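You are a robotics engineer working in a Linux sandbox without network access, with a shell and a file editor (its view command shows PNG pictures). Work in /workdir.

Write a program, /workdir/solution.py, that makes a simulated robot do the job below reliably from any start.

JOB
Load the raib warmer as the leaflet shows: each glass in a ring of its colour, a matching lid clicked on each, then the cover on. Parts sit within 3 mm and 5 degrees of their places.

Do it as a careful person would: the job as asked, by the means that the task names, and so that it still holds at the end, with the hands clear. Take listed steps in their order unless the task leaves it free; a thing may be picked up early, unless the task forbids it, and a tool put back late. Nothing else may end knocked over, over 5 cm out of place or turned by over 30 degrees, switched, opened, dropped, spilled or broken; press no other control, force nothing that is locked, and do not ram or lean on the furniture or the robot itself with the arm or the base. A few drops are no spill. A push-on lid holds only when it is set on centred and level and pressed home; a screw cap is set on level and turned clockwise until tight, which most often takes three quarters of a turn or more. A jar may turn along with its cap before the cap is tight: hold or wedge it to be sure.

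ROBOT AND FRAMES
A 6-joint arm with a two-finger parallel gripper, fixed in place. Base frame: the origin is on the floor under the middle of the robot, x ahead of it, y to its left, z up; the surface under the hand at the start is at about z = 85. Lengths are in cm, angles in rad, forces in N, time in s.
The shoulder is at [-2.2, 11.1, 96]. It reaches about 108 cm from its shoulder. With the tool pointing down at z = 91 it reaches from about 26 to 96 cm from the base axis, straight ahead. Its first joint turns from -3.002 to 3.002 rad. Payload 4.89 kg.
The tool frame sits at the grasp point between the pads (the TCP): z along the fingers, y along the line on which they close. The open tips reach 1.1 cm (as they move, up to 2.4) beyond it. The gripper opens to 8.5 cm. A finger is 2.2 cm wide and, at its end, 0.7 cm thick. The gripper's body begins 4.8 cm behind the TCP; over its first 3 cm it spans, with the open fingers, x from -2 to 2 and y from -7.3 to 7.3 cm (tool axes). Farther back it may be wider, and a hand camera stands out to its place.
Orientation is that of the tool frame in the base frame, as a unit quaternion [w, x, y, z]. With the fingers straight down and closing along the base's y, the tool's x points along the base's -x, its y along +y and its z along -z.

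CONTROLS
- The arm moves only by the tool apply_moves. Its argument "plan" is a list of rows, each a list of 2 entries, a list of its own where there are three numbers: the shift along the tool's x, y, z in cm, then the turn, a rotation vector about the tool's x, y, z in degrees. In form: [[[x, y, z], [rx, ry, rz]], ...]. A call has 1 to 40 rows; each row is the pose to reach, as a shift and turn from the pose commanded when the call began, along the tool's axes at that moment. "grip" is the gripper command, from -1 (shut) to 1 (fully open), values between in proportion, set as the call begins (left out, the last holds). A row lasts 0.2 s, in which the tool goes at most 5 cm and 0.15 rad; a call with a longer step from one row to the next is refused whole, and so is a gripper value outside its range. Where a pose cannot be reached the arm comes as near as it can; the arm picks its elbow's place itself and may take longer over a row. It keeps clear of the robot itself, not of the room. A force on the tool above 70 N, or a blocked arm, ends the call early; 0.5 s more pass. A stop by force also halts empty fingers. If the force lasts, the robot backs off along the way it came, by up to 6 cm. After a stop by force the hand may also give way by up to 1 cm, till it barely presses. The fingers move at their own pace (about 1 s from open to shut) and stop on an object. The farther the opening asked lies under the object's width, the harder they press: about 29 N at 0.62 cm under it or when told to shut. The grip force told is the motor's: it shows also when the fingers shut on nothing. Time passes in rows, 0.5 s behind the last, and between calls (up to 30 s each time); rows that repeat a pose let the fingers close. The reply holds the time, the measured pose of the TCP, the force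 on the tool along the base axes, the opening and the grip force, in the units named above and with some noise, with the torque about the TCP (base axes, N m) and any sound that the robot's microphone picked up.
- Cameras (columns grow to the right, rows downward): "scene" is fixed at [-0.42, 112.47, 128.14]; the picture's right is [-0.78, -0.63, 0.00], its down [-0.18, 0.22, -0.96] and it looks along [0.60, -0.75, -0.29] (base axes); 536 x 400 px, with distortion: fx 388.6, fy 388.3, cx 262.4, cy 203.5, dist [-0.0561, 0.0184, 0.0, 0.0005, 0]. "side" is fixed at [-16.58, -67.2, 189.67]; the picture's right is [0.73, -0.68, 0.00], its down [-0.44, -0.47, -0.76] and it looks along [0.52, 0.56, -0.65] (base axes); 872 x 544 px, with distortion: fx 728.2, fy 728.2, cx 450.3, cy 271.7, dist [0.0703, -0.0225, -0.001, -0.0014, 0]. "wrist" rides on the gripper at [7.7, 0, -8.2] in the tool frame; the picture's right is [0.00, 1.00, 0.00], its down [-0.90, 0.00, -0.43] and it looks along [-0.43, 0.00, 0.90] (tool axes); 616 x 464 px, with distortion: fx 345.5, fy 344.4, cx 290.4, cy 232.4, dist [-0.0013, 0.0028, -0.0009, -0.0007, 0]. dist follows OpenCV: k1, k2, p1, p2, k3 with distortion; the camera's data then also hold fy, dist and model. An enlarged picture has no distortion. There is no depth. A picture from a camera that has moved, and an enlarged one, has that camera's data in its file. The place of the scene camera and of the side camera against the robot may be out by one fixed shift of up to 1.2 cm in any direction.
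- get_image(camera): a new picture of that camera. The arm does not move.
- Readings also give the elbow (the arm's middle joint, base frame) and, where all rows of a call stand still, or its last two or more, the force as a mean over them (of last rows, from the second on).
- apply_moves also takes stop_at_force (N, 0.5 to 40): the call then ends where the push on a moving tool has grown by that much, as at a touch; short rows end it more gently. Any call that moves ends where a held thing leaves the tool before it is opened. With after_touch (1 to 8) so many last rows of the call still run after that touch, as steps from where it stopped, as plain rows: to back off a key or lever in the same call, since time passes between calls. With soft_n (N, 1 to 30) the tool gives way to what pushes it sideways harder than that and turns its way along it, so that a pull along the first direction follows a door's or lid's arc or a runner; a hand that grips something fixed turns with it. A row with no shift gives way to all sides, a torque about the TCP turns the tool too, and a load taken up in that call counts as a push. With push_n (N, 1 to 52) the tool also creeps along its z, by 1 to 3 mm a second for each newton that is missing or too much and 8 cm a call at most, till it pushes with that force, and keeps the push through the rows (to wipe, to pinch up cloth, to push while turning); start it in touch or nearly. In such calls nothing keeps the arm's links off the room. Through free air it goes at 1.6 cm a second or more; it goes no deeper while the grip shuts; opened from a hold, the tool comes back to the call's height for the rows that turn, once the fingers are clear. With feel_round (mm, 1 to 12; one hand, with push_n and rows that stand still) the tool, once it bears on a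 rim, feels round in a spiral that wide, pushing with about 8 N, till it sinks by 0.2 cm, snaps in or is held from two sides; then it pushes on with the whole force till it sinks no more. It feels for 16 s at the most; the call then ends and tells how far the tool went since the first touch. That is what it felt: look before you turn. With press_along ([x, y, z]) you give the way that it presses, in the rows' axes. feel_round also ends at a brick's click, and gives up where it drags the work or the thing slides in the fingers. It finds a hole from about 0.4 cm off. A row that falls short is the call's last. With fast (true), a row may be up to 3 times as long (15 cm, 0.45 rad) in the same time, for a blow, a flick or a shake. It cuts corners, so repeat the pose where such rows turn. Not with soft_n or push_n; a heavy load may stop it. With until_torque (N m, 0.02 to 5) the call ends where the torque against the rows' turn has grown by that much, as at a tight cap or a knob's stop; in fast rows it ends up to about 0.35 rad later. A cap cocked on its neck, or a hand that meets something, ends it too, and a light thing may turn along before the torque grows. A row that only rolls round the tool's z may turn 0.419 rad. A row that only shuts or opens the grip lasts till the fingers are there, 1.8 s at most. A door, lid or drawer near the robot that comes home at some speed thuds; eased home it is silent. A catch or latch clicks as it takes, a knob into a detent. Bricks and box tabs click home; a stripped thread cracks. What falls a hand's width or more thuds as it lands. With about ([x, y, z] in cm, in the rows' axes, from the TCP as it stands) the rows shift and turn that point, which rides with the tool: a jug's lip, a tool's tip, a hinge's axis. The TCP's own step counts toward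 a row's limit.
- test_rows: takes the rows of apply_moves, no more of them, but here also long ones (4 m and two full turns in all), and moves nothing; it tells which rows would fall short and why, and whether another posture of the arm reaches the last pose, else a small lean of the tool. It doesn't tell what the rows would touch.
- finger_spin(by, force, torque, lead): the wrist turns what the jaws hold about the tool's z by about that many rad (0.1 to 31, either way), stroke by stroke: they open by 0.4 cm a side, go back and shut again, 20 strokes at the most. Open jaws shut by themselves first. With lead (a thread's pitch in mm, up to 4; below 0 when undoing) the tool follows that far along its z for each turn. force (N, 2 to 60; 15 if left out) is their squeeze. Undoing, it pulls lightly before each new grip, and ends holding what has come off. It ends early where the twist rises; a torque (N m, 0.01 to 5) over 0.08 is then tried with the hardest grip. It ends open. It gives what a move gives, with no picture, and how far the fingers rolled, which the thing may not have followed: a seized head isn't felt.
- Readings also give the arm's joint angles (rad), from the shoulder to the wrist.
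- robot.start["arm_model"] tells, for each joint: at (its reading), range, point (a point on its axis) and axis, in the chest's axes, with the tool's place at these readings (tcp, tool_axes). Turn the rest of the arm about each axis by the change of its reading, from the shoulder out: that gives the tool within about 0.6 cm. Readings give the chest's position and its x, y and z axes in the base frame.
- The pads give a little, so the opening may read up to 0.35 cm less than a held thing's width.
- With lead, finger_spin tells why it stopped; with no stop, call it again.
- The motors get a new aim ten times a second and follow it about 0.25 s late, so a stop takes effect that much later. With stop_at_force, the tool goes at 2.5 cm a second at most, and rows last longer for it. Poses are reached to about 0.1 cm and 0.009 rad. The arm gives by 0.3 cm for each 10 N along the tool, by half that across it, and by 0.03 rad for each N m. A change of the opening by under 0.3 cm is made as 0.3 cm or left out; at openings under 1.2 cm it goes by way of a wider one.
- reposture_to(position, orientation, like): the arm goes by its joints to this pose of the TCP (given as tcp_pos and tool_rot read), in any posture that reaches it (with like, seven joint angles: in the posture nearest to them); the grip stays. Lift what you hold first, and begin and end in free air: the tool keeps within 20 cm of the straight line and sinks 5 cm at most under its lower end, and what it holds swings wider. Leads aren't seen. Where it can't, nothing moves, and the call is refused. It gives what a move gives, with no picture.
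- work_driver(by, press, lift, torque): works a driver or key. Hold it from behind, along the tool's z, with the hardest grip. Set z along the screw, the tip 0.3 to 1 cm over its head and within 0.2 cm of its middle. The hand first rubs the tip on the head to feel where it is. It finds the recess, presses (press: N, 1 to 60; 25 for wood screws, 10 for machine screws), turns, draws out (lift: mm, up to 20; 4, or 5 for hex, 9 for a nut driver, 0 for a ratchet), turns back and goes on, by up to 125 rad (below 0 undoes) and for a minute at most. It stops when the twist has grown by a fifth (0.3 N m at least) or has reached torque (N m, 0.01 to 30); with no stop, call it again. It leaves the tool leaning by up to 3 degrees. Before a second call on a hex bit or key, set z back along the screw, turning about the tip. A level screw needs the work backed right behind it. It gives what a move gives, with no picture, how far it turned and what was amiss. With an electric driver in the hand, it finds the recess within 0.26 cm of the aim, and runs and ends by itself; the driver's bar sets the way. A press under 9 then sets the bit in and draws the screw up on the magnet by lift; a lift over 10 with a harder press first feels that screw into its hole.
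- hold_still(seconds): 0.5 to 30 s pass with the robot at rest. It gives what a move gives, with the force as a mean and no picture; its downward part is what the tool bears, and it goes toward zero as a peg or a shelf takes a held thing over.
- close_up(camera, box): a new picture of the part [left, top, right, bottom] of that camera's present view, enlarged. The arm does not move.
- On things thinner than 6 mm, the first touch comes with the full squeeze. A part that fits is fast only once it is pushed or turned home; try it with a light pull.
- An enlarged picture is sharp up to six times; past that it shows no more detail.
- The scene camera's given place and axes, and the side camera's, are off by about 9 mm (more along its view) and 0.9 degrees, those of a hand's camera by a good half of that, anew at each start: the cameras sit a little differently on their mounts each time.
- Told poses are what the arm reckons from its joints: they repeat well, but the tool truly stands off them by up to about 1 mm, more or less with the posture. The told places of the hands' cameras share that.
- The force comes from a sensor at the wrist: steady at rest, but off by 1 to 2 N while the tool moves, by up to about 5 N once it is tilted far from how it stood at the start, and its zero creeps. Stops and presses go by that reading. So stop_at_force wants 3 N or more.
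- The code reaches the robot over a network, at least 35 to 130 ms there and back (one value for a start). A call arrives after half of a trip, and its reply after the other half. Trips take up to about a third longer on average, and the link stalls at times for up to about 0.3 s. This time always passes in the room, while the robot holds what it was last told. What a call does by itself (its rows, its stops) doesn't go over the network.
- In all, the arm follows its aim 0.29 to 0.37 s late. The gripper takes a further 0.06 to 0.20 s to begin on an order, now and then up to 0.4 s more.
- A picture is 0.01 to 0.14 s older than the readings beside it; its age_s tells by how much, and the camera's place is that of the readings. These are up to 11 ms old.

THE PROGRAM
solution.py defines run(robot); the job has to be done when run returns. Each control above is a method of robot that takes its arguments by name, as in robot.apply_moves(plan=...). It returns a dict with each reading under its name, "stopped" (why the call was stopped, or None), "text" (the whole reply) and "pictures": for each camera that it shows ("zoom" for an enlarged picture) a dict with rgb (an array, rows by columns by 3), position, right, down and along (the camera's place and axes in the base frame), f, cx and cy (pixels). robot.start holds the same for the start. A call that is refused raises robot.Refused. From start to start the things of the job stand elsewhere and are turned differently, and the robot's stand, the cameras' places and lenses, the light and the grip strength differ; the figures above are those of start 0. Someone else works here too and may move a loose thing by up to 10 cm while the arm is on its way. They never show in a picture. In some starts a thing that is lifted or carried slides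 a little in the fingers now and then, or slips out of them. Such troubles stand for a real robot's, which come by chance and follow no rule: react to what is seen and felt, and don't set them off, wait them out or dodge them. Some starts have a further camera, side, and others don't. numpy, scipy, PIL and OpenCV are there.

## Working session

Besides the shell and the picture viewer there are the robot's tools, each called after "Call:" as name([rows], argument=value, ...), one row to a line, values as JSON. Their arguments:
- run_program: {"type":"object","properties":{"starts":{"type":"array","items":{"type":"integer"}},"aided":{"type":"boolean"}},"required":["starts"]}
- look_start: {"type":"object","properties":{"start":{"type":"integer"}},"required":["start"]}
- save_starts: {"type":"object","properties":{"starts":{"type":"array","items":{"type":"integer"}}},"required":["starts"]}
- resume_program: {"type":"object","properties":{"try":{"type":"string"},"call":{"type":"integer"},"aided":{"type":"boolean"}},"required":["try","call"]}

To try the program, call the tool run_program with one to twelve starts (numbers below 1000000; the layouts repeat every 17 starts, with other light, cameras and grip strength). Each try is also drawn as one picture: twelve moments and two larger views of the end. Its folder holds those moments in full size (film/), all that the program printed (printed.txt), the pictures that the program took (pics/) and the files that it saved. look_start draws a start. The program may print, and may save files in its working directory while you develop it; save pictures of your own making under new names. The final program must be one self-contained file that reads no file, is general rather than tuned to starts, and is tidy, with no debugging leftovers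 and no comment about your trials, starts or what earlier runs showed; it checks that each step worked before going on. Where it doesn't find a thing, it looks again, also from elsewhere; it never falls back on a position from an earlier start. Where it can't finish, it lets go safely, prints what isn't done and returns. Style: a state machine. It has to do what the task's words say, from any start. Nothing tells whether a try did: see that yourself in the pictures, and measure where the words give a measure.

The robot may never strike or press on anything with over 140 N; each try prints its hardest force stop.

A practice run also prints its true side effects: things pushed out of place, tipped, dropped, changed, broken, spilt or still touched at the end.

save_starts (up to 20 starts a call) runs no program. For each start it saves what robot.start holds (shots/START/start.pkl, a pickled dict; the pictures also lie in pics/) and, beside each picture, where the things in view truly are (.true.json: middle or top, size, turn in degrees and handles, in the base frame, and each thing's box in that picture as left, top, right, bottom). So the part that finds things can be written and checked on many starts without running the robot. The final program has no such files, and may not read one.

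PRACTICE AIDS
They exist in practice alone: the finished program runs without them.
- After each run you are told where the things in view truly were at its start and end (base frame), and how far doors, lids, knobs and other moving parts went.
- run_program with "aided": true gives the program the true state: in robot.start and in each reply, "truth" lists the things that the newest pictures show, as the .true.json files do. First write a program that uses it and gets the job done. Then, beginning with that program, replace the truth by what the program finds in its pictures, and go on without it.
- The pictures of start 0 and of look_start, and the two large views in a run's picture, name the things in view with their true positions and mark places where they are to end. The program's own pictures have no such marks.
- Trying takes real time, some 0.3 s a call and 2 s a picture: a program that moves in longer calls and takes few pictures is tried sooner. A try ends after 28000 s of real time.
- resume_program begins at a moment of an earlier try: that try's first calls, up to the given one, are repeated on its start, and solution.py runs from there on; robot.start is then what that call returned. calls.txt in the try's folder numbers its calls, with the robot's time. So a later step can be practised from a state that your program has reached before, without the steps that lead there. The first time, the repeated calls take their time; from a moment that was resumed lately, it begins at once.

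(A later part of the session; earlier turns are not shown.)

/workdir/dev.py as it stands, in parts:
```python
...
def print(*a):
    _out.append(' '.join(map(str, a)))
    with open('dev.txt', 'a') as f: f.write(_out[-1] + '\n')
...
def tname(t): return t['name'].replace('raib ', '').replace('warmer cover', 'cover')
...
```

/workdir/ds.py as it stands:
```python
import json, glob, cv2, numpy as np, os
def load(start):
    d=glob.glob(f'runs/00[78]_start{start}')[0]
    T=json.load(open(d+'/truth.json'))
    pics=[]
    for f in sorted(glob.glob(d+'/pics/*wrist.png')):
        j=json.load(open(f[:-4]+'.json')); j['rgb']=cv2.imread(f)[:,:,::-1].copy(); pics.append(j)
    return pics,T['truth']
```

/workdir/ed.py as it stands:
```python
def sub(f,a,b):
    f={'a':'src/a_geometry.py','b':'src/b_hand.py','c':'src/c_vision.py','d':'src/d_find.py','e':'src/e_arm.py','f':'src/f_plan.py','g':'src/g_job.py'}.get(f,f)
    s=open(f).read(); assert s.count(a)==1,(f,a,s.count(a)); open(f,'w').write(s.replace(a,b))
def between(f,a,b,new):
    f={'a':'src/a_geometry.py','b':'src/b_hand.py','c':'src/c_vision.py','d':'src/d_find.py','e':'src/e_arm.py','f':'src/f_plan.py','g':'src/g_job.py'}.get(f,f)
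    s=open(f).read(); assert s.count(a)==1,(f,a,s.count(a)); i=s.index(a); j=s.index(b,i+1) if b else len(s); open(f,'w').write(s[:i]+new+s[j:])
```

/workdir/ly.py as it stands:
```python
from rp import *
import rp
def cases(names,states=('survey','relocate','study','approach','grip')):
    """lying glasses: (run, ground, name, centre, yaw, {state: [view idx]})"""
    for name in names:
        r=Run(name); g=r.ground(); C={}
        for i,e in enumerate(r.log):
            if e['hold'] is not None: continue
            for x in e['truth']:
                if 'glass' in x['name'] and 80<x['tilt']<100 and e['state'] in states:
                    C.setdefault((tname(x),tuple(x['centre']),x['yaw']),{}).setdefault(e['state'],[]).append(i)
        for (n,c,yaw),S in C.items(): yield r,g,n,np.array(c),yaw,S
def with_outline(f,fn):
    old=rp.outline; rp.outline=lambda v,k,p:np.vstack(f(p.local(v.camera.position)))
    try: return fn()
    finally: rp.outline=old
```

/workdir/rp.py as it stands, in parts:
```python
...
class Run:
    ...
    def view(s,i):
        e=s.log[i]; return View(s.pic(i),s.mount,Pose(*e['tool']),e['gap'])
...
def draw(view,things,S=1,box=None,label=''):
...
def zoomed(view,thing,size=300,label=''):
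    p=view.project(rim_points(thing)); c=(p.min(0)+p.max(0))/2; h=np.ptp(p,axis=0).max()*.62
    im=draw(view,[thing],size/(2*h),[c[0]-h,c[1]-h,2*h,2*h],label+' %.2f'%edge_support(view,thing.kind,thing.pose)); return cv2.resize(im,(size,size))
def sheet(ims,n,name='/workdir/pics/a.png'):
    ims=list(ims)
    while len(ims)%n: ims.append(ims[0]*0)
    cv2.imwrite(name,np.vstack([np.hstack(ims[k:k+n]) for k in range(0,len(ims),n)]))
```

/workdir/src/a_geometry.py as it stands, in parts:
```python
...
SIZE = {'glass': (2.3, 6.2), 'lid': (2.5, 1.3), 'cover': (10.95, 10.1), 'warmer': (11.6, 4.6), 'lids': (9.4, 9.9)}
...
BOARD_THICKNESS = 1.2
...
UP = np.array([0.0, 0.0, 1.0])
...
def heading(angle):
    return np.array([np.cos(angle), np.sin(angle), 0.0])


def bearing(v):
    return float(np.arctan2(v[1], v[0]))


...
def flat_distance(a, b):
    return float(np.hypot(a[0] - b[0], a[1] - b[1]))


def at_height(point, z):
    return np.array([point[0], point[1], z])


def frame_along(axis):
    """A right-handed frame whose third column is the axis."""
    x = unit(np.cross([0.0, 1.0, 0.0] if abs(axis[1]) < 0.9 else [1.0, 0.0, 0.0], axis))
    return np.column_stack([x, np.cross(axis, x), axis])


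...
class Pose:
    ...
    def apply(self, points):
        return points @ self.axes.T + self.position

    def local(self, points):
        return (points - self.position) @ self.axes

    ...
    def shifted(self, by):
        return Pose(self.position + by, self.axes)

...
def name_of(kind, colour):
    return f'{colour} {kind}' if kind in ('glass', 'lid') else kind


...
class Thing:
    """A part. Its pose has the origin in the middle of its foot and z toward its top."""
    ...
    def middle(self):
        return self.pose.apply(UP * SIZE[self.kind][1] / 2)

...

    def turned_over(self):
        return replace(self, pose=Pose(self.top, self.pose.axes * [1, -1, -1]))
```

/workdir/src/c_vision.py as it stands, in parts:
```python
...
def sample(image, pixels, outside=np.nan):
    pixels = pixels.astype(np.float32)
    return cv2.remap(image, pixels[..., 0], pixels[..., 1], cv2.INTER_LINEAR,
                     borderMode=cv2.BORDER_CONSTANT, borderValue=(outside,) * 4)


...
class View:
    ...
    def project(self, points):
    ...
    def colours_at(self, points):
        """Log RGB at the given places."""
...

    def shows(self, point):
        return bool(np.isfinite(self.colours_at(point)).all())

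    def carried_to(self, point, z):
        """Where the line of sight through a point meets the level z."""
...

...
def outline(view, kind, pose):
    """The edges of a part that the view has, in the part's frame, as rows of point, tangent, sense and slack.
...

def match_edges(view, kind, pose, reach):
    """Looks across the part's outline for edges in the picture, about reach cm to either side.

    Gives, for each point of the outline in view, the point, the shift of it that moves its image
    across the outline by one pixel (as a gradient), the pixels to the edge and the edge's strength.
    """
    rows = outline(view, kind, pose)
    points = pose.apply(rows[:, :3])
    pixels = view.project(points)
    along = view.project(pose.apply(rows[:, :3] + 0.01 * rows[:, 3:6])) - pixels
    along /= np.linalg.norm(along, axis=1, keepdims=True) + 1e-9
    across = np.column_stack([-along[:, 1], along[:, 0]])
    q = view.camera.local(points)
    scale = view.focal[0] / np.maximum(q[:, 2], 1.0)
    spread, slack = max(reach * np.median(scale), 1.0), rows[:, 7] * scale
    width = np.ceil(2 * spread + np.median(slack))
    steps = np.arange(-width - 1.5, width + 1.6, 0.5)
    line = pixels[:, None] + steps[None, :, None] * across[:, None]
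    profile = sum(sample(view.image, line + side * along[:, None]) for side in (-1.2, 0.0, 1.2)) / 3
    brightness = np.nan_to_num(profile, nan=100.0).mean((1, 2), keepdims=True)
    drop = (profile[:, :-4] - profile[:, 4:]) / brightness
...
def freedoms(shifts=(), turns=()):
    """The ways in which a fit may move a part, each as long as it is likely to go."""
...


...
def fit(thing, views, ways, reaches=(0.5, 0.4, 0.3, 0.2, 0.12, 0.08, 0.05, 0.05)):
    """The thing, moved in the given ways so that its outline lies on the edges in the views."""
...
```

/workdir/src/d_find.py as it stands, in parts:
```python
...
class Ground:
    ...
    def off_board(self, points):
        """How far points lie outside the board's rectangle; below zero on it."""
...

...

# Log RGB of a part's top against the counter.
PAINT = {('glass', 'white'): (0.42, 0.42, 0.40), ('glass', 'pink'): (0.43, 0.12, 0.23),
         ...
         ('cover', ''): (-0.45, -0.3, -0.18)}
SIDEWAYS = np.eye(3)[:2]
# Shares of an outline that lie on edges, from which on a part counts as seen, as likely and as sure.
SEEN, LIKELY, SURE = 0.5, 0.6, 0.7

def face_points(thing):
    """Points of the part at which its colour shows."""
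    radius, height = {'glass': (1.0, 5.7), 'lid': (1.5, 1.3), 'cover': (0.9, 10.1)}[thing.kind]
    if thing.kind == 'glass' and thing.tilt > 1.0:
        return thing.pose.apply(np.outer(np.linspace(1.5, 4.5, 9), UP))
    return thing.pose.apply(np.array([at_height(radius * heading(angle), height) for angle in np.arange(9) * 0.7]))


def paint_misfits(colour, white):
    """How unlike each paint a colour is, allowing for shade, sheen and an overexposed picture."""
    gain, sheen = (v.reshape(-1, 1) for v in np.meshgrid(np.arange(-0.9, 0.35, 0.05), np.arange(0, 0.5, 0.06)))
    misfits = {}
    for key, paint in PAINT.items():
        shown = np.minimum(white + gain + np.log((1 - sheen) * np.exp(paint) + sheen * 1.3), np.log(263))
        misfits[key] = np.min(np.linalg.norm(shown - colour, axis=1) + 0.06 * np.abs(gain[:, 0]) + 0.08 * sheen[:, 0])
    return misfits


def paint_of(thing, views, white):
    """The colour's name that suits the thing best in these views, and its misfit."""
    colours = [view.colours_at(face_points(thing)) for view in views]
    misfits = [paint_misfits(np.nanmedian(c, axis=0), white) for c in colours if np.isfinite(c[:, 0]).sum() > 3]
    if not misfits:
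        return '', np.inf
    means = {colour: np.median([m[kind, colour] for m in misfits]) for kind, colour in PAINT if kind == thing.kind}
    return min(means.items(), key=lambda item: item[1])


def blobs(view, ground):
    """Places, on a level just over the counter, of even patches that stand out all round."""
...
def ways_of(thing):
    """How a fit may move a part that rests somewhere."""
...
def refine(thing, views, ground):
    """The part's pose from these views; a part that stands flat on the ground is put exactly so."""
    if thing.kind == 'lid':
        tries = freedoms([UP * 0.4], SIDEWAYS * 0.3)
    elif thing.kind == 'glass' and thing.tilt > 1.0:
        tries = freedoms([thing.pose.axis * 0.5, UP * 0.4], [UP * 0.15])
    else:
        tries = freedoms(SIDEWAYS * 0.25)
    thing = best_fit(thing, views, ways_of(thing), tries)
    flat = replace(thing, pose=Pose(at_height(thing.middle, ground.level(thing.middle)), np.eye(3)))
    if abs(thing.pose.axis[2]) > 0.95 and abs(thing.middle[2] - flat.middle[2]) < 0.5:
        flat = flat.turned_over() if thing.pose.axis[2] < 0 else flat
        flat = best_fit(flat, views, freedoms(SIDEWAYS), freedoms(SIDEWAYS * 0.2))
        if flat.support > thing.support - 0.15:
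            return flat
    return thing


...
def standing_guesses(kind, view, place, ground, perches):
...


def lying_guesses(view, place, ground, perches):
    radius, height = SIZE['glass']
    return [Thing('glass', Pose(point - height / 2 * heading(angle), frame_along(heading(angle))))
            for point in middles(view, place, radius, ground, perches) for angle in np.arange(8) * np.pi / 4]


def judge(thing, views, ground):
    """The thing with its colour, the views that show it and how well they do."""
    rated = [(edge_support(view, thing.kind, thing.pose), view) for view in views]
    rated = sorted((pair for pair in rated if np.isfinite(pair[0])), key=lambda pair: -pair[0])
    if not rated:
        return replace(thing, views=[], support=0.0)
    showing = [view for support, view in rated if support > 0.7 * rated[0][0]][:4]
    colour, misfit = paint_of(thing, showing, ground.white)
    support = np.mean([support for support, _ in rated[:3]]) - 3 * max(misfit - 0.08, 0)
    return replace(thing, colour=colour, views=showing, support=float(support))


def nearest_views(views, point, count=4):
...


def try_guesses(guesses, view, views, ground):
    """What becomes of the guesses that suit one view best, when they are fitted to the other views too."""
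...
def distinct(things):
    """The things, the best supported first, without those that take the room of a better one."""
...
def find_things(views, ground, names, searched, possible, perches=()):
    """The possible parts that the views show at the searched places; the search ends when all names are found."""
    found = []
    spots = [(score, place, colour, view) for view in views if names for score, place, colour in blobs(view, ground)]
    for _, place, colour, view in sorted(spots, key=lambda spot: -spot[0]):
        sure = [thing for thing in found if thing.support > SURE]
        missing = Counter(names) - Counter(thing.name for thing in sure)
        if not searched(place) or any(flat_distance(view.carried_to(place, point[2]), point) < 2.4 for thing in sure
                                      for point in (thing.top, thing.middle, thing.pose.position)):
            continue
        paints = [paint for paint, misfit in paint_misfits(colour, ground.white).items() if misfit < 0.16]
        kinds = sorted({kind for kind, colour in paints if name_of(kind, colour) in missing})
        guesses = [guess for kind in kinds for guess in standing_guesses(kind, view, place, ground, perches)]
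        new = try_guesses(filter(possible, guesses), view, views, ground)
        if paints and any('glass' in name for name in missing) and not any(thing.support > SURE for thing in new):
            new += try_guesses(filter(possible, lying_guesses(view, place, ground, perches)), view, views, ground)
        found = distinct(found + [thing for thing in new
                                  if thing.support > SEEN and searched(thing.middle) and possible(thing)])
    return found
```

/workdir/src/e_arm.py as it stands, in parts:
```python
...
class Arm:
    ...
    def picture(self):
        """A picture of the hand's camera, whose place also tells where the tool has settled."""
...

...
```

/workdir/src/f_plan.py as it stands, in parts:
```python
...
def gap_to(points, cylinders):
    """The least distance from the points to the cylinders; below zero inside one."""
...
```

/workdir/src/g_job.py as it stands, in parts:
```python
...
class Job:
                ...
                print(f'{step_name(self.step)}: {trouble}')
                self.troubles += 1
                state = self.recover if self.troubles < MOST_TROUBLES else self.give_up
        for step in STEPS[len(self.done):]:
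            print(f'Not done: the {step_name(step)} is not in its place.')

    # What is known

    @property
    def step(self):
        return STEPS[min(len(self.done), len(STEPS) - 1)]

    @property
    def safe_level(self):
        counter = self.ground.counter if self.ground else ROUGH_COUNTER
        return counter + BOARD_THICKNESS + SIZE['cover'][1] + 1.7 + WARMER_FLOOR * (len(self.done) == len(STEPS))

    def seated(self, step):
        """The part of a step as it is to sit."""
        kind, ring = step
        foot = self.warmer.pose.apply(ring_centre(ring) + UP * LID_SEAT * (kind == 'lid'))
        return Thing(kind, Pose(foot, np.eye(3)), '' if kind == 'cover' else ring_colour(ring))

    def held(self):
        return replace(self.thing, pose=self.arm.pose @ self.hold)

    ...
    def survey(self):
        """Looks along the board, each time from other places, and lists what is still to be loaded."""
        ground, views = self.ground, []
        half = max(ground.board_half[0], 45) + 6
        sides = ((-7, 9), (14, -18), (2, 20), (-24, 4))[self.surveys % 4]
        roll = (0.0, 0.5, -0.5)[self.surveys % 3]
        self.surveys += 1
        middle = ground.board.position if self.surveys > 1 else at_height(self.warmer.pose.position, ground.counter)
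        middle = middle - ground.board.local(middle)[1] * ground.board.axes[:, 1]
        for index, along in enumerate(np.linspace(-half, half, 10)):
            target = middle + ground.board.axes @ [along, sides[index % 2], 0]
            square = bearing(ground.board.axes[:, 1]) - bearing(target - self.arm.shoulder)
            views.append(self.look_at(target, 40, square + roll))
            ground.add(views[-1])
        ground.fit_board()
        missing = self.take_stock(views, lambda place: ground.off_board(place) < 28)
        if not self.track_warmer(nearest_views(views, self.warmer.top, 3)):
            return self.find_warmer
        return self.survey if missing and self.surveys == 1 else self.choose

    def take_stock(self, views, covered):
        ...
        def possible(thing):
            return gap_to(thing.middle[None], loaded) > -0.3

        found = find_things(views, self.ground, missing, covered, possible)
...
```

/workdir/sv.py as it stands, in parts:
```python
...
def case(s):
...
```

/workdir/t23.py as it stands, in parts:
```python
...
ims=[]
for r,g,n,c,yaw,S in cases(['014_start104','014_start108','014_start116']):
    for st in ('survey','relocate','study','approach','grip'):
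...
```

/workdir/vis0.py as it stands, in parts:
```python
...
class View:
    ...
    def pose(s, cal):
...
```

```bash
cd /workdir && cat > t24.py <<'E'
from sv import *
from ly import cases
def report(tag,name,c,yaw,V,g):
    t=Thing('glass',Pose(np.array(c)-3.1*heading(np.radians(yaw+90)),frame_along(heading(np.radians(yaw+90)))))
    V=nearest_views(V,t.middle,3)
    print(tag,name,*[np.nanmedian(v.colours_at(face_points(t)),axis=0)-g.white for v in V])
for s in (104,108,109,110,112,114,116):
    V,g,W,T=case(s)
    for t in T:
        if 'glass' in t['name'] and t['tilt']>60: report(s,tname(t),t['centre'],t['yaw'],V,g)
for r,g,n,c,yaw,S in cases(['014_start104','014_start108','014_start116']):
    for st in ('study','approach'):
        if st in S and c[0]>50: report(r.d[-3:]+st,n,c,yaw,[r.view(i) for i in S[st]],g)
E
python3 t24.py
```

```text
104 green glass [ 0.04  0.14 -0.01] [ 0.05  0.13 -0.02]
108 pink glass [0.26 0.11 0.19] [0.31 0.17 0.24] [-0.09 -0.23 -0.19]
108 green glass [0.09 0.19 0.03] [0.09 0.19 0.03] [-0.15 -0.06 -0.26]
109 pink glass [0.34 0.22 0.3 ] [ 0.07 -0.11 -0.06] [0.18 0.05 0.13]
110 green glass [0.23 0.34 0.23] [0.16 0.28 0.19]
112 green glass [0.08 0.18 0.03] [-0.14 -0.05 -0.21] [-0.13 -0.03 -0.22]
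114 pink glass [ 0.14 -0.04  0.04] [ 0.14 -0.02  0.06] [-0.03 -0.21 -0.18]
116 pink glass [ 0.13 -0.04  0.04] [0.17 0.01 0.09] [0.19 0.02 0.11]
116 pink glass [ 0.16 -0.    0.07] [ 0.12 -0.08 -0.01] [ 0.04 -0.17 -0.1 ]
104study green glass [0.01 0.12 0.  ] [-0.23 -0.18 -0.27] [-0.12 -0.01 -0.19]
104approach green glass [-0.01  0.1  -0.04] [ 0.01  0.11 -0.04] [-0.12 -0.01 -0.18]
108study pink glass [ 0.09 -0.06  0.03] [0.2  0.04 0.15] [ 0.05 -0.1  -0.06]
108approach pink glass [-0.25 -0.32 -0.28]
108study green glass [0.13 0.23 0.14] [-0.32 -0.24 -0.4 ] [0.02 0.14 0.02]
108approach green glass [-0.05  0.05 -0.13] [0.05 0.16 0.04] [0.18 0.3  0.17]
116study pink glass [ 0.1  -0.06 -0.  ] [0.22 0.06 0.13] [ 0.14 -0.04  0.04]
116approach pink glass
116study pink glass [0.24 0.11 0.18] [-0.04 -0.22 -0.17] [ 0.14 -0.04  0.04]
116approach pink glass [0.21 0.07 0.14]
```

```bash
cd /workdir && cat > t25.py <<'E'
from sv import *
ims=[]
for s in (109,110,'014_start108','014_start116',104,112):
    V,g,W,T=case(s)
    for t in T:
        if not('glass' in t['name'] and t['tilt']>60): continue
        c=np.array(t['centre']); print(s,tname(t),c)
        for k,v in enumerate(V):
            if not v.shows(c): continue
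            B=[(sc,v.carried_to(p,c[2]),p,col) for sc,p,col in blobs(v,g) if flat_distance(v.carried_to(p,c[2]),c)<4]
            for sc,q,p,col in B:
                G=lying_guesses(v,p,g,())
                R=sorted([judge(fit(x,[v],ways_of(x),(0.5,0.4,0.25,0.12)),[v],g) for x in G],key=lambda x:-x.support)
                print('  v',k,'score %.1f'%sc,(q-c)[:2],'paints',[k for k,m in paint_misfits(col,g.white).items() if m<.16],*['| %.2f %s %.0f'%(x.support,(x.middle-c),np.degrees(bearing(x.pose.axis))) for x in R[:2]])
                ims.append(zoomed(v,R[0],200,str(s)[-3:]))
            if not B: print('  v',k,'no blob',v.project(c[None]))
sheet(ims[:32],8)
E
python3 t25.py
```

```text
109 pink glass [81.8 -5.1 87.3]
  v 0 score 2.7 [ 0.69 -1.25] paints [('glass', 'pink'), ('lid', 'pink')] | 0.58 [ 0.83 -1.27 -0.01] 48 | 0.48 [ 0.57 -1.18 -0.04] 0
  v 5 score 2.9 [ 2.12 -0.4 ] paints [('glass', 'white'), ('glass', 'pink'), ('lid', 'white')] | 0.45 [ 1.83 -0.37 -0.05] 87 | 0.44 [ 1.92 -0.15 -0.04] -3
  v 6 score 3.0 [1.91 0.02] paints [('glass', 'white'), ('glass', 'pink'), ('lid', 'white')] | 0.55 [ 1.81  0.   -0.04] 2 | 0.53 [ 1.96  0.38 -0.04] -92
110 green glass [ 81.5 -32.9  87.3]
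  v 6 score 3.6 [-0.5  -0.05] paints [('glass', 'white'), ('glass', 'green'), ('lid', 'white'), ('lid', 'green'), ('cover', '')] | 0.77 [-0.21  0.12 -0.22] 4 | 0.52 [-0.43  0.14 -0.07] -179
  v 7 score 3.6 [-0.36  0.46] paints [('glass', 'white'), ('glass', 'green'), ('lid', 'white'), ('lid', 'green'), ('cover', '')] | 0.86 [-0.18  0.13 -0.2 ] 1 | 0.73 [-0.52  0.24  0.11] -180
  v 7 score 1.5 [0.16 3.32] paints [('cover', '')] | 0.33 [ 0.12  3.06 -0.03] -93 | 0.30 [ 0.21  3.24 -0.02] 44
014_start108 pink glass [ 51.3 -18.9  87.3]
  v 6 score 2.1 [1.78 0.96] paints [('glass', 'white'), ('glass', 'pink'), ('lid', 'white'), ('cover', '')] | 0.48 [1.6  0.81 0.05] -94 | 0.41 [1.69 0.91 0.15] -139
  v 6 score 2.2 [0.21 3.32] paints [] | 0.29 [ 0.31  3.72 -0.11] 172 | 0.26 [ 0.33  3.19 -0.01] -135
  v 8 score 2.5 [-1.47  0.6 ] paints [('glass', 'white'), ('glass', 'pink'), ('lid', 'white')] | 0.28 [-1.62  0.48  0.1 ] -6 | 0.25 [-1.42  0.52 -0.02] -132
014_start108 green glass [ 87.5 -15.7  87.3]
  v 7 score 1.7 [ 0.1  -3.59] paints [('glass', 'white'), ('lid', 'white')] | 0.35 [ 0.13 -3.54  0.06] -96 | 0.35 [ 0.1  -3.51  0.03] 87
  v 7 score 2.9 [2.2  0.09] paints [('glass', 'white'), ('glass', 'green'), ('lid', 'white'), ('lid', 'green'), ('cover', '')] | 0.55 [1.87 0.12 0.05] 0 | 0.36 [2.4  0.11 0.14] -89
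  v 7 score 3.1 [-0.16  0.35] paints [('glass', 'white'), ('glass', 'green'), ('lid', 'white'), ('lid', 'green')] | 0.89 [-0.18  0.25  0.2 ] -0 | 0.78 [-0.27  0.25  0.2 ] 179
  v 7 score 1.4 [-0.42  2.98] paints [('glass', 'white'), ('lid', 'white')] | 0.40 [-0.28  2.98  0.05] -136 | 0.36 [-0.24  3.01  0.07] 49
  v 8 score 1.8 [ 0.67 -3.65] paints [('glass', 'white'), ('lid', 'white')] | 0.41 [ 0.51 -3.72  0.06] 0 | 0.40 [ 0.38 -3.55  0.12] -130
  v 8 score 3.1 [ 0.41 -0.24] paints [('glass', 'white'), ('glass', 'green'), ('lid', 'green')] | 0.82 [ 0.23 -0.02 -0.03] 3 | 0.79 [-0.17 -0.02  0.17] -178
  v 8 score 1.9 [-2.48  0.29] paints [('glass', 'white'), ('glass', 'green'), ('lid', 'white')] | 0.40 [-2.99  0.1   0.32] 1 | 0.37 [-2.73  0.09  0.12] -179
  v 8 score 1.5 [1.99 2.91] paints [('glass', 'white'), ('lid', 'white'), ('cover', '')] | 0.46 [1.63 3.01 0.12] 89 | 0.41 [ 2.14  3.03 -0.05] -134
  v 9 score 3.7 [-0.1  -3.47] paints [] | -1.44 [-0.03 -3.41  0.14] 88 | -1.48 [-0.02 -3.42  0.23] -96
  v 9 score 2.0 [ 2.79 -0.84] paints [('glass', 'white'), ('glass', 'green'), ('lid', 'white'), ('cover', '')] | 0.41 [ 2.78 -0.93  0.09] 46 | 0.36 [ 2.57 -0.84  0.07] 135
  v 9 score 1.6 [-0.1   1.26] paints [('glass', 'white'), ('glass', 'green'), ('lid', 'white'), ('lid', 'green'), ('cover', '')] | 0.47 [-0.04  0.93  0.1 ] 6 | 0.41 [-0.01  1.01  0.13] -44
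014_start116 pink glass [ 56.6 -33.2  87.3]
  v 8 score 2.9 [-1.52  0.72] paints [('glass', 'white'), ('glass', 'pink'), ('lid', 'white')] | 0.38 [-1.49  0.69 -0.12] -134 | 0.38 [-1.34  0.47 -0.51] -95
014_start116 pink glass [ 91.7 -25.9  87.3]
  v 5 score 3.1 [ 1.98 -0.42] paints [('glass', 'white'), ('glass', 'pink'), ('lid', 'white')] | 0.55 [ 1.64 -0.05  0.17] -6 | 0.55 [ 1.8  -0.35  0.11] -43
  v 5 score 1.5 [0.14 3.26] paints [('glass', 'white'), ('lid', 'white')] | 0.31 [0.12 3.27 0.05] -136 | 0.28 [-0.13  3.39  0.09] -92
  v 7 score 3.1 [1.87 0.24] paints [('glass', 'white'), ('glass', 'pink'), ('lid', 'white')] | 0.57 [1.75 0.16 0.08] 3 | 0.47 [2.08 0.33 0.  ] -94
  v 7 score 1.4 [-1.28  2.86] paints [('glass', 'white'), ('glass', 'pink'), ('lid', 'white')] | 0.27 [-1.52  2.75  0.14] -2 | 0.26 [-1.41  2.74  0.14] 176
  v 8 score 2.6 [-3.76 -0.27] paints [('glass', 'white'), ('glass', 'pink')] | 0.42 [-3.87 -0.06 -0.14] 90 | 0.38 [-3.74 -0.15 -0.34] -91
  v 8 score 3.5 [1.76 0.52] paints [('glass', 'white'), ('glass', 'pink')] | 0.64 [1.17 0.43 0.09] -0 | 0.59 [1.57 0.74 0.01] -88
  v 9 score 2.4 [1.41 0.9 ] paints [('glass', 'white'), ('glass', 'pink'), ('lid', 'white')] | 0.49 [1.29 0.9  0.2 ] -86 | 0.47 [1.31 0.77 0.24] 90
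104 green glass [ 87.4 -24.7  87.3]
  v 7 score 1.0 [ 0.56 -3.64] paints [('glass', 'white'), ('lid', 'white')] | 0.42 [ 0.62 -3.71  0.07] -180 | 0.42 [ 0.56 -3.82  0.07] -2
  v 7 score 1.9 [-2.58 -0.25] paints [('glass', 'white'), ('glass', 'green')] | 0.62 [-2.75 -0.03  0.23] 3 | 0.56 [-2.72 -0.08  0.16] -177
  v 7 score 3.9 [ 1.34 -0.25] paints [('glass', 'white'), ('glass', 'green'), ('lid', 'white'), ('lid', 'green')] | 0.70 [ 0.97 -0.05  0.09] -3 | 0.57 [ 0.97 -0.07  0.08] 179
  v 7 score 1.8 [3.17 2.37] paints [('glass', 'white'), ('lid', 'white')] | 0.40 [3.05 2.4  0.18] -47 | 0.38 [3.3  2.26 0.1 ] 130
  v 8 no blob [[530.36 334.39]]
112 green glass [ 87.5 -19.6  87.3]
  v 0 score 3.5 [-2.33  0.07] paints [('glass', 'green')] | 0.50 [-2.27  0.11 -0.04] 2 | 0.41 [-2.21  0.28 -0.15] -88
  v 7 score 1.3 [ 0.27 -3.62] paints [('glass', 'white'), ('lid', 'white')] | 0.42 [ 0.57 -3.65 -0.3 ] -179 | 0.40 [ 0.43 -3.56 -0.13] 45
  v 7 score 3.1 [0.01 0.28] paints [('glass', 'white'), ('glass', 'green'), ('lid', 'white'), ('lid', 'green')] | 0.92 [-0.13  0.13 -0.05] 178 | 0.90 [ 0.28  0.03 -0.31] -2
  v 8 score 3.9 [-2.53  0.36] paints [('glass', 'green')] | 0.31 [-2.71  0.31 -0.08] -1 | 0.27 [-2.74  0.14 -0.03] 177
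```

View /workdir/pics/a.png

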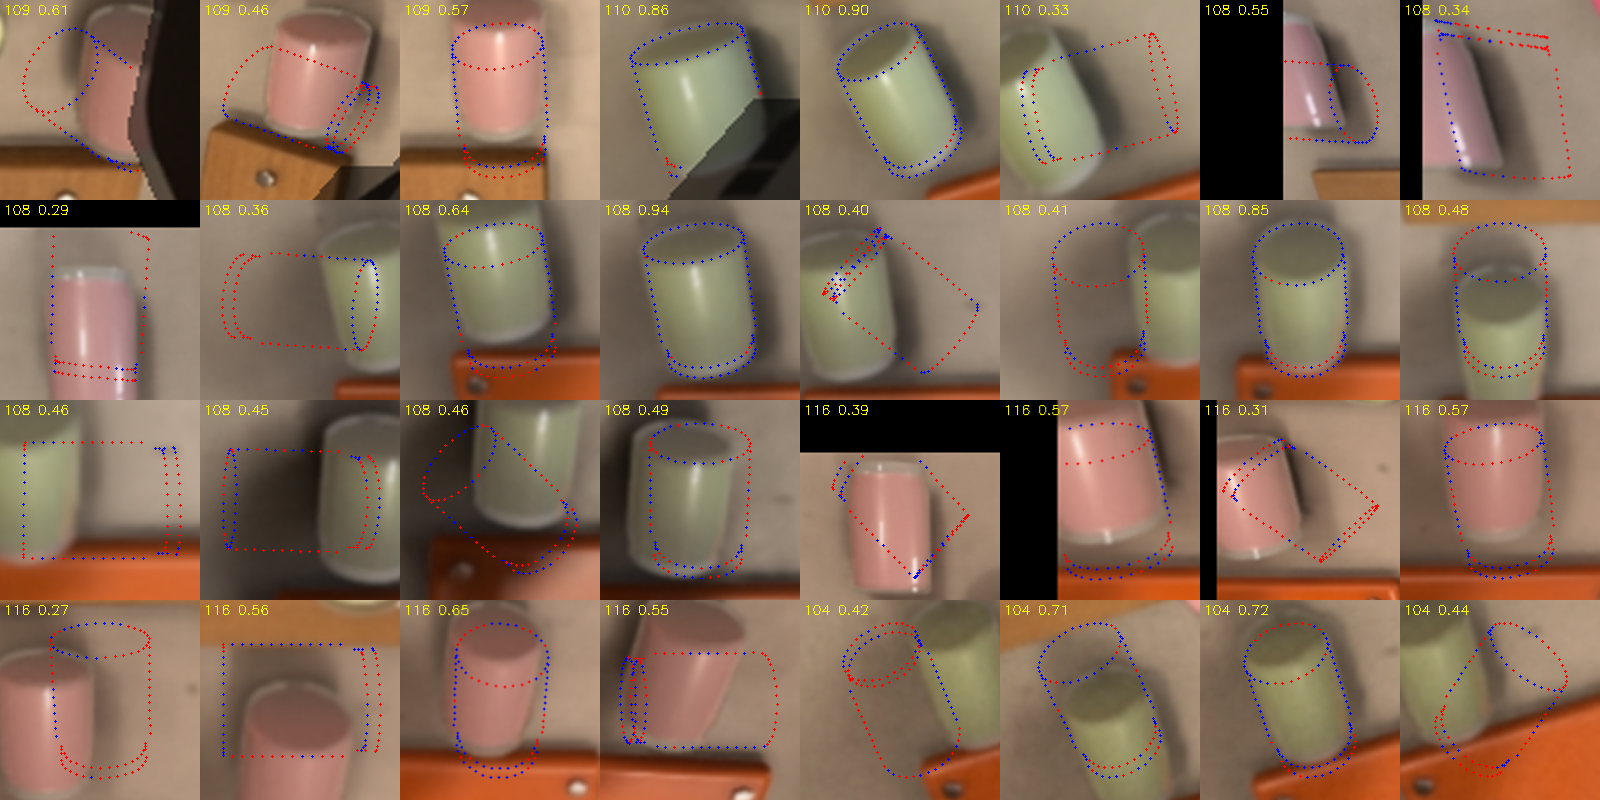

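```bash
cd /workdir && cat > t26.py <<'E'
from sv import *
for s in range(100,117):
    V,g,W,T=case(s)
    print(s,'board',g.board.position[:2].round(0),'%.0f'%np.degrees(bearing(g.board.axes[:,0])),g.board_half.round(0),'warmer',g.board.local(W.pose.position)[:2].round(0),
      *['%s%s %s'%(tname(t).split()[-1][0],'L' if t['tilt']>60 else '',g.board.local(np.array(t['centre']))[:2].round(0)) for t in T if g.off_board(np.array(t['centre']))>2.5])
E
python3 t26.py
```

```text
100 board [69.  2.] -90 [47. 12.] warmer [0. 0.] l [-53.  -2.] l [ 29. -20.]
101 board [59. 16.] -90 [47. 12.] warmer [-0.  0.] l [-54.   8.] l [ 28. -16.]
102 board [69. 11.] -90 [47. 12.] warmer [-0.  0.] l [-55.  -7.] l [-54.   2.] l [ 25. -21.] l [ 40. -18.]
103 board [68. -9.] -90 [47. 12.] warmer [0. 0.] l [-55.   5.] l [ 38. -18.]
104 board [69. 16.] -90 [47. 12.] warmer [0. 4.] gL [41. 18.]
105 board [79. 16.] -90 [47. 12.] warmer [-0.  0.] l [-52.  -3.] l [ 34. -15.]
106 board [69. 26.] -90 [47. 12.] warmer [-0.  0.] l [-50.  -8.] l [ 28. -23.]
107 board [55. 43.] -45 [47. 12.] warmer [0. 0.] l [-55.   2.] l [-56.  -6.] l [ 30. -20.]
108 board [69. 26.] -90 [47. 12.] warmer [-0.  0.] gL [ 45. -18.] gL [42. 18.] l [ 34. -22.]
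109 board [64. 11.] -90 [47. 12.] warmer [-0.  0.] gL [16. 18.] l [-54.   4.] l [ 44. -20.]
110 board [64. 11.] -90 [47. 12.] warmer [-0.  0.] gL [44. 18.] l [-50.  -1.]
111 board [64. 26.] -90 [47. 12.] warmer [-1. -6.] l [-54.   5.] l [ 28. -23.]
112 board [69. 22.] -90 [47. 12.] warmer [-0.  0.] gL [41. 18.] l [-53.   4.]
113 board [69. 26.] -90 [47. 12.] warmer [-0.  0.] l [-54.  -6.] l [ 30. -20.]
114 board [64. 16.] -90 [47. 12.] warmer [-0.  0.] gL [36. 18.] l [-53.  -7.] l [-53.   2.] l [ 33. -18.]
115 board [74. 26.] -90 [47. 12.] warmer [1. 3.] l [-54.  -8.]
116 board [74. 11.] -90 [47. 12.] warmer [-0.  0.] gL [ 44. -18.] gL [37. 18.] l [-57.  -1.] l [ 25. -17.]
```

```bash
cd /workdir && cat > t27.py <<'E'
from sv import *
ims=[]
for s in ('014_start101','014_start116','014_start108','014_start111'):
    V,g,W,T=case(s)
    x,y=np.meshgrid(np.arange(-90,90,.5),np.arange(45,-45,-.5)); P=g.board.apply(np.dstack([x,y,3+0*x]))
    n=0
    for v in V:
        ok=np.isfinite(sample(v.image,v.project(P))[...,0]); ok=cv2.erode(np.uint8(ok),np.ones((13,13),np.uint8)); n=n+ok
    im=cv2.applyColorMap(np.uint8(np.minimum(n,5)*50),cv2.COLORMAP_JET); im=cv2.resize(im,None,fx=2,fy=2,interpolation=0)
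    f=lambda p:(int((p[0]+90)*4),int((45-p[1])*4))
    cv2.rectangle(im,f(-g.board_half),f(g.board_half),(255,255,255),1)
    for t in T: cv2.circle(im,f(g.board.local(np.array(t['centre']))),9,(0,0,0),2)
    for v in V: cv2.drawMarker(im,f(g.board.local(v.camera.position)),(255,255,255),0,8)
    ims.append(im)
sheet(ims,2)
V,g,W,T=case('014_start116')
sheet([cv2.resize(draw(v,[]),None,fx=.5,fy=.5) for v in V],5,'pics/b.png')
E
python3 t27.py
```

```text
(no output)
```

View /workdir/pics/a.png

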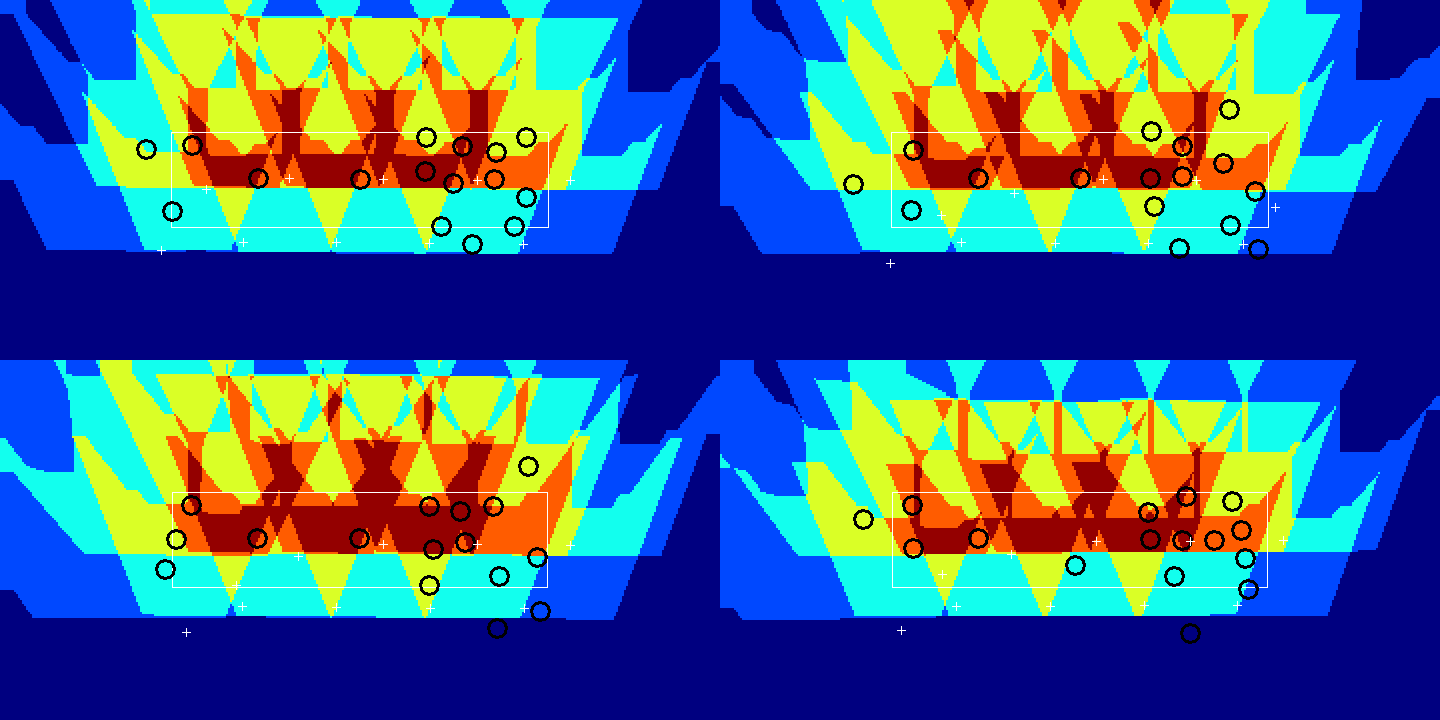

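View /workdir/pics/b.png

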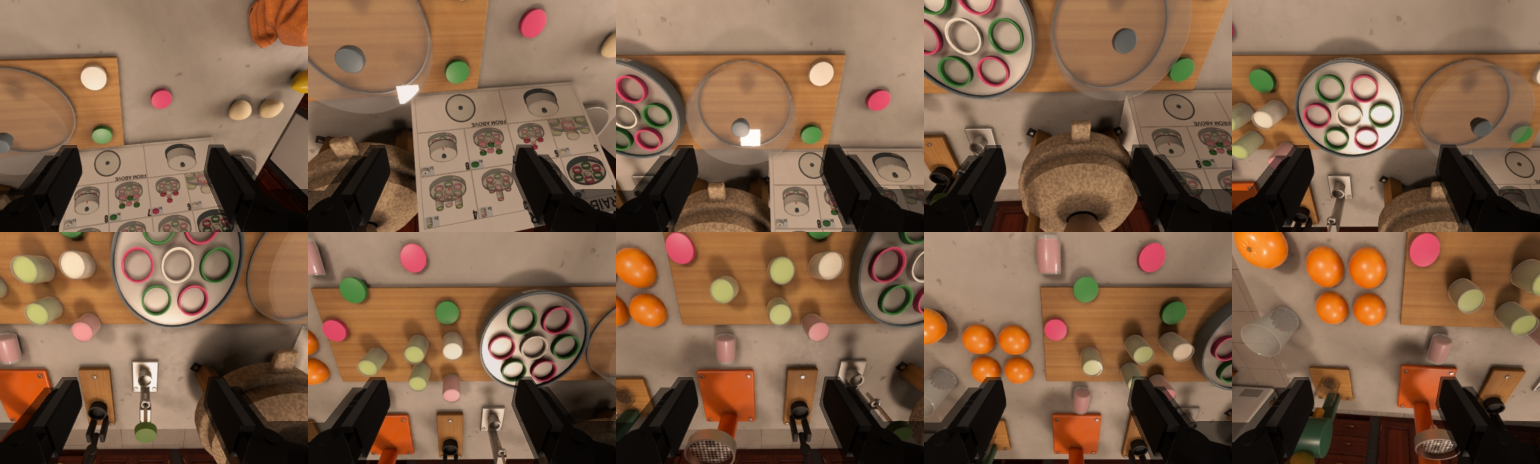

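```bash
cd /workdir && python3 - <<'E'
from ed import *
sub('a','''    def turned_over(self):''','''    @property
    def lying(self):
        return self.kind == 'glass' and 1.0 < self.tilt < 2.2

    @property
    def lowest(self):
        radius, height = SIZE[self.kind]
        return self.middle[2] - radius * np.sin(self.tilt) - height / 2 * abs(np.cos(self.tilt))

    def turned_over(self):''')
between('c','def match_edges(','    q = view.camera.local(points)','''def pictured(view, pose, rows):
    """The points of an outline, their pixels, and the ways along and across the outline in the picture."""
    points = pose.apply(rows[:, :3])
    pixels = view.project(points)
    along = view.project(pose.apply(rows[:, :3] + 0.01 * rows[:, 3:6])) - pixels
    along /= np.linalg.norm(along, axis=1, keepdims=True) + 1e-9
    return points, pixels, along, np.column_stack([-along[:, 1], along[:, 0]])


def scan(view, things, reach):
    """The things, each shifted sideways to where its outline meets the most edges, the best first."""
    smooth = cv2.GaussianBlur(np.log(view.image), (0, 0), 1.2)
    down, right = np.gradient(smooth, axis=(0, 1))
    slopes = np.dstack([(a * b).sum(2) for a, b in ((right, right), (right, down), (down, down))])
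    steps = np.arange(-reach, reach + 0.01, 0.35)
    shifts = np.array([[x, y, 0.0] for x in steps for y in steps if np.hypot(x, y) < reach])
    rated = []
    for thing in things:
        points, _, _, across = pictured(view, thing.pose, outline(view, thing.kind, thing.pose))
        weights = np.column_stack([across[:, 0] ** 2, 2 * across.prod(1), across[:, 1] ** 2])
        strength = np.sqrt(np.abs((sample(slopes, view.project(points + shifts[:, None])) * weights).sum(2)))
        merits = np.nan_to_num(strength / (strength + 0.03), nan=0.3).mean(1)
        rated.append((merits.max(), replace(thing, pose=thing.pose.shifted(shifts[merits.argmax()]))))
    return [thing for _, thing in sorted(rated, key=lambda pair: -pair[0])]


def match_edges(view, kind, pose, reach):
    """Looks across the part's outline for edges in the picture, about reach cm to either side.

    Gives, for each point of the outline in view, the point, the shift of it that moves its image
    across the outline by one pixel (as a gradient), the pixels to the edge and the edge's strength.
    """
    rows = outline(view, kind, pose)
    points, pixels, along, across = pictured(view, pose, rows)
''')
between('d','# Log RGB of a part','SIDEWAYS =','''# Log RGB against the counter: of a part's top, and of a filling behind its glass wall.
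PAINT = {('glass', 'white'): (0.42, 0.42, 0.40), ('glass', 'pink'): (0.43, 0.12, 0.23),
         ('glass', 'green'): (0.18, 0.31, -0.02), ('wall', 'white'): (0.3, 0.3, 0.29),
         ('wall', 'pink'): (0.27, 0.06, 0.14), ('wall', 'green'): (0.1, 0.22, 0.03),
         ('lid', 'white'): (0.40, 0.41, 0.43), ('lid', 'pink'): (0.33, -0.5, -0.1),
         ('lid', 'green'): (-0.7, -0.05, -0.56), ('cover', ''): (-0.45, -0.3, -0.18)}
''')
between('d','def face_points(','def paint_misfits(','''def face(thing):
    """Which face of the part shows its colour from above, and points on it."""
    if thing.lying:
        return 'wall', thing.pose.apply(np.outer(np.linspace(1.5, 4.5, 9), UP)) + UP * 1.5
    radius, height = {'glass': (1.0, 5.7), 'lid': (1.5, 1.3), 'cover': (0.9, 10.1)}[thing.kind]
    overturned = thing.kind == 'glass' and thing.tilt > 2
    points = [at_height(radius * heading(angle), 0.0 if overturned else height) for angle in np.arange(9) * 0.7]
    return 'wall' if overturned else thing.kind, thing.pose.apply(np.array(points))


''')
sub('d',"    colours = [view.colours_at(face_points(thing)) for view in views]\n","    shown, points = face(thing)\n    colours = [view.colours_at(points) for view in views]\n")
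sub('d',"for kind, colour in PAINT if kind == thing.kind}","for kind, colour in PAINT if kind == shown}")
sub('d',"""    if thing.kind == 'glass' and thing.tilt > 1.0:
        return freedoms(shifts,""","""    if thing.lying:
        return freedoms(shifts,""")
sub('d',"    elif thing.kind == 'glass' and thing.tilt > 1.0:\n","    elif thing.lying:\n")
between('d','def lying_guesses(','def judge(','''def lying_guesses(view, place, ground, perches):
    radius, height = SIZE['glass']
    guesses = [Thing('glass', Pose(point - height / 2 * heading(angle), frame_along(heading(angle))))
               for point in middles(view, place, radius, ground, perches) for angle in np.arange(12) * np.pi / 12]
    return [either for guess in scan(view, guesses, 3.2)[:2] for either in (guess, guess.turned_over())] if guesses else []


''')
sub('d',"- 3 * max(misfit - 0.08, 0)\n","- 3 * max(misfit - 0.08, 0) - 0.1 * thing.lying\n")
between('d',"        paints = [paint for paint, misfit","        found = distinct(found + [thing","""        paints = [paint for paint, misfit in paint_misfits(colour, ground.white).items() if misfit < 0.16]
        kinds = sorted({kind for kind, colour in paints if name_of(kind, colour) in missing})
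        guesses = [guess for kind in kinds for guess in standing_guesses(kind, view, place, ground, perches)]
        new = try_guesses(filter(possible, guesses), view, views, ground)
        if (any(kind == 'wall' and name_of('glass', colour) in missing for kind, colour in paints)
                and not any(thing.support > SURE for thing in new)):
            new += try_guesses(filter(possible, lying_guesses(view, place, ground, perches)), view, views, ground)
""")
sub('g',"            return gap_to(thing.middle[None], loaded) > -0.3\n","""            under = self.ground.counter + BOARD_THICKNESS * (self.ground.off_board(thing.middle) < -1.5)
            return gap_to(thing.middle[None], loaded) > -0.3 and thing.lowest > under - 0.8
""")
sub('g',"((-7, 9), (14, -18), (2, 20), (-24, 4))","((-18, 2), (10, -8), (-30, -2), (16, -14))")
sub('g',"np.linspace(-half, half, 10)","np.linspace(-half, half, 12)")
E
sed -i 's/face_points(t)/face(t)[1]/' t24.py
export OMP_NUM_THREADS=1 OPENBLAS_NUM_THREADS=1; (python3 sv.py 104 108 109 110 014_start104 014_start108 > o1.txt &  python3 sv.py 112 114 115 116 014_start116 014_start111 > o2.txt; wait); cat o1.txt o2.txt
```

```text
104 t 7.4
     green glass s0.79 n2 e[ 0.52 -0.1  -0.07] tilt 84/90 dir -2
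108 t 9.9
     pink glass s0.72 n4 e[-0.   -0.08 -0.38] tilt 92/90 dir 178
     green glass s0.77 n3 e[-0.17 -0.02  0.05] tilt 89/90 dir 3
     cover s0.67 n3 e[-0.11 -0.08  0.05] tilt 0/0 dir 0
109 t 10.1
     pink glass s0.86 n3 e[ 0.09 -0.08 -0.27] tilt 90/90 dir -1
110 t 7.5
     green glass s0.74 n2 e[ 0.12  0.1  -0.18] tilt 88/90 dir -0
014_start104 t 14.3
     green glass s0.80 n3 e[ 0.2  -0.08 -0.23] tilt 88/90 dir -3
014_start108 t 20.1
     pink glass s0.72 n1 e[ 0.04 -0.1  -0.34] tilt 90/90 dir 180
     green glass s0.74 n3 e[-0.1  -0.04 -0.11] tilt 88/90 dir -178
     pink lid s0.52 n1 e[0.53 0.19 0.05] tilt 0/0 dir 0
112 t 8.0
     green glass s0.76 n3 e[ 0.06 -0.07 -0.  ] tilt 88/90 dir -2
114 t 8.4
     pink glass s0.83 n3 e[ 0.16 -0.11 -0.09] tilt 89/90 dir -2
115 t 8.2
     MISS cover [74.2, 52.0, 91.2] tilt 0
     MISS white lid [66.4, 79.9, 85.6] tilt 0
     MISS pink lid [82.4, 68.5, 86.8] tilt 0
     MISS green lid [74.2, 68.5, 86.8] tilt 0
     FALSE white lid s0.77 n2 [73.1 31.  90.4] tilt 8
116 t 9.0
     pink glass s0.80 n4 e[-0.02 -0.06 -0.07] tilt 91/90 dir 180
     pink glass s0.81 n3 e[-0.22 -0.05 -0.07] tilt 89/90 dir 176
     cover s0.65 n3 e[-0.05 -0.03  0.05] tilt 0/0 dir 0
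014_start116 t 15.0
     pink glass s0.79 n1 e[-0.01 -0.03 -0.09] tilt 91/90 dir -179
     pink glass s0.84 n4 e[ 0.07 -0.09 -0.2 ] tilt 90/90 dir -3
014_start111 t 13.5
     pink lid s0.77 n1 e[ 0.02 -0.04  0.01] tilt 10/30 dir 110
     MISS green lid [40.8, -1.3, 85.6] tilt 0
```

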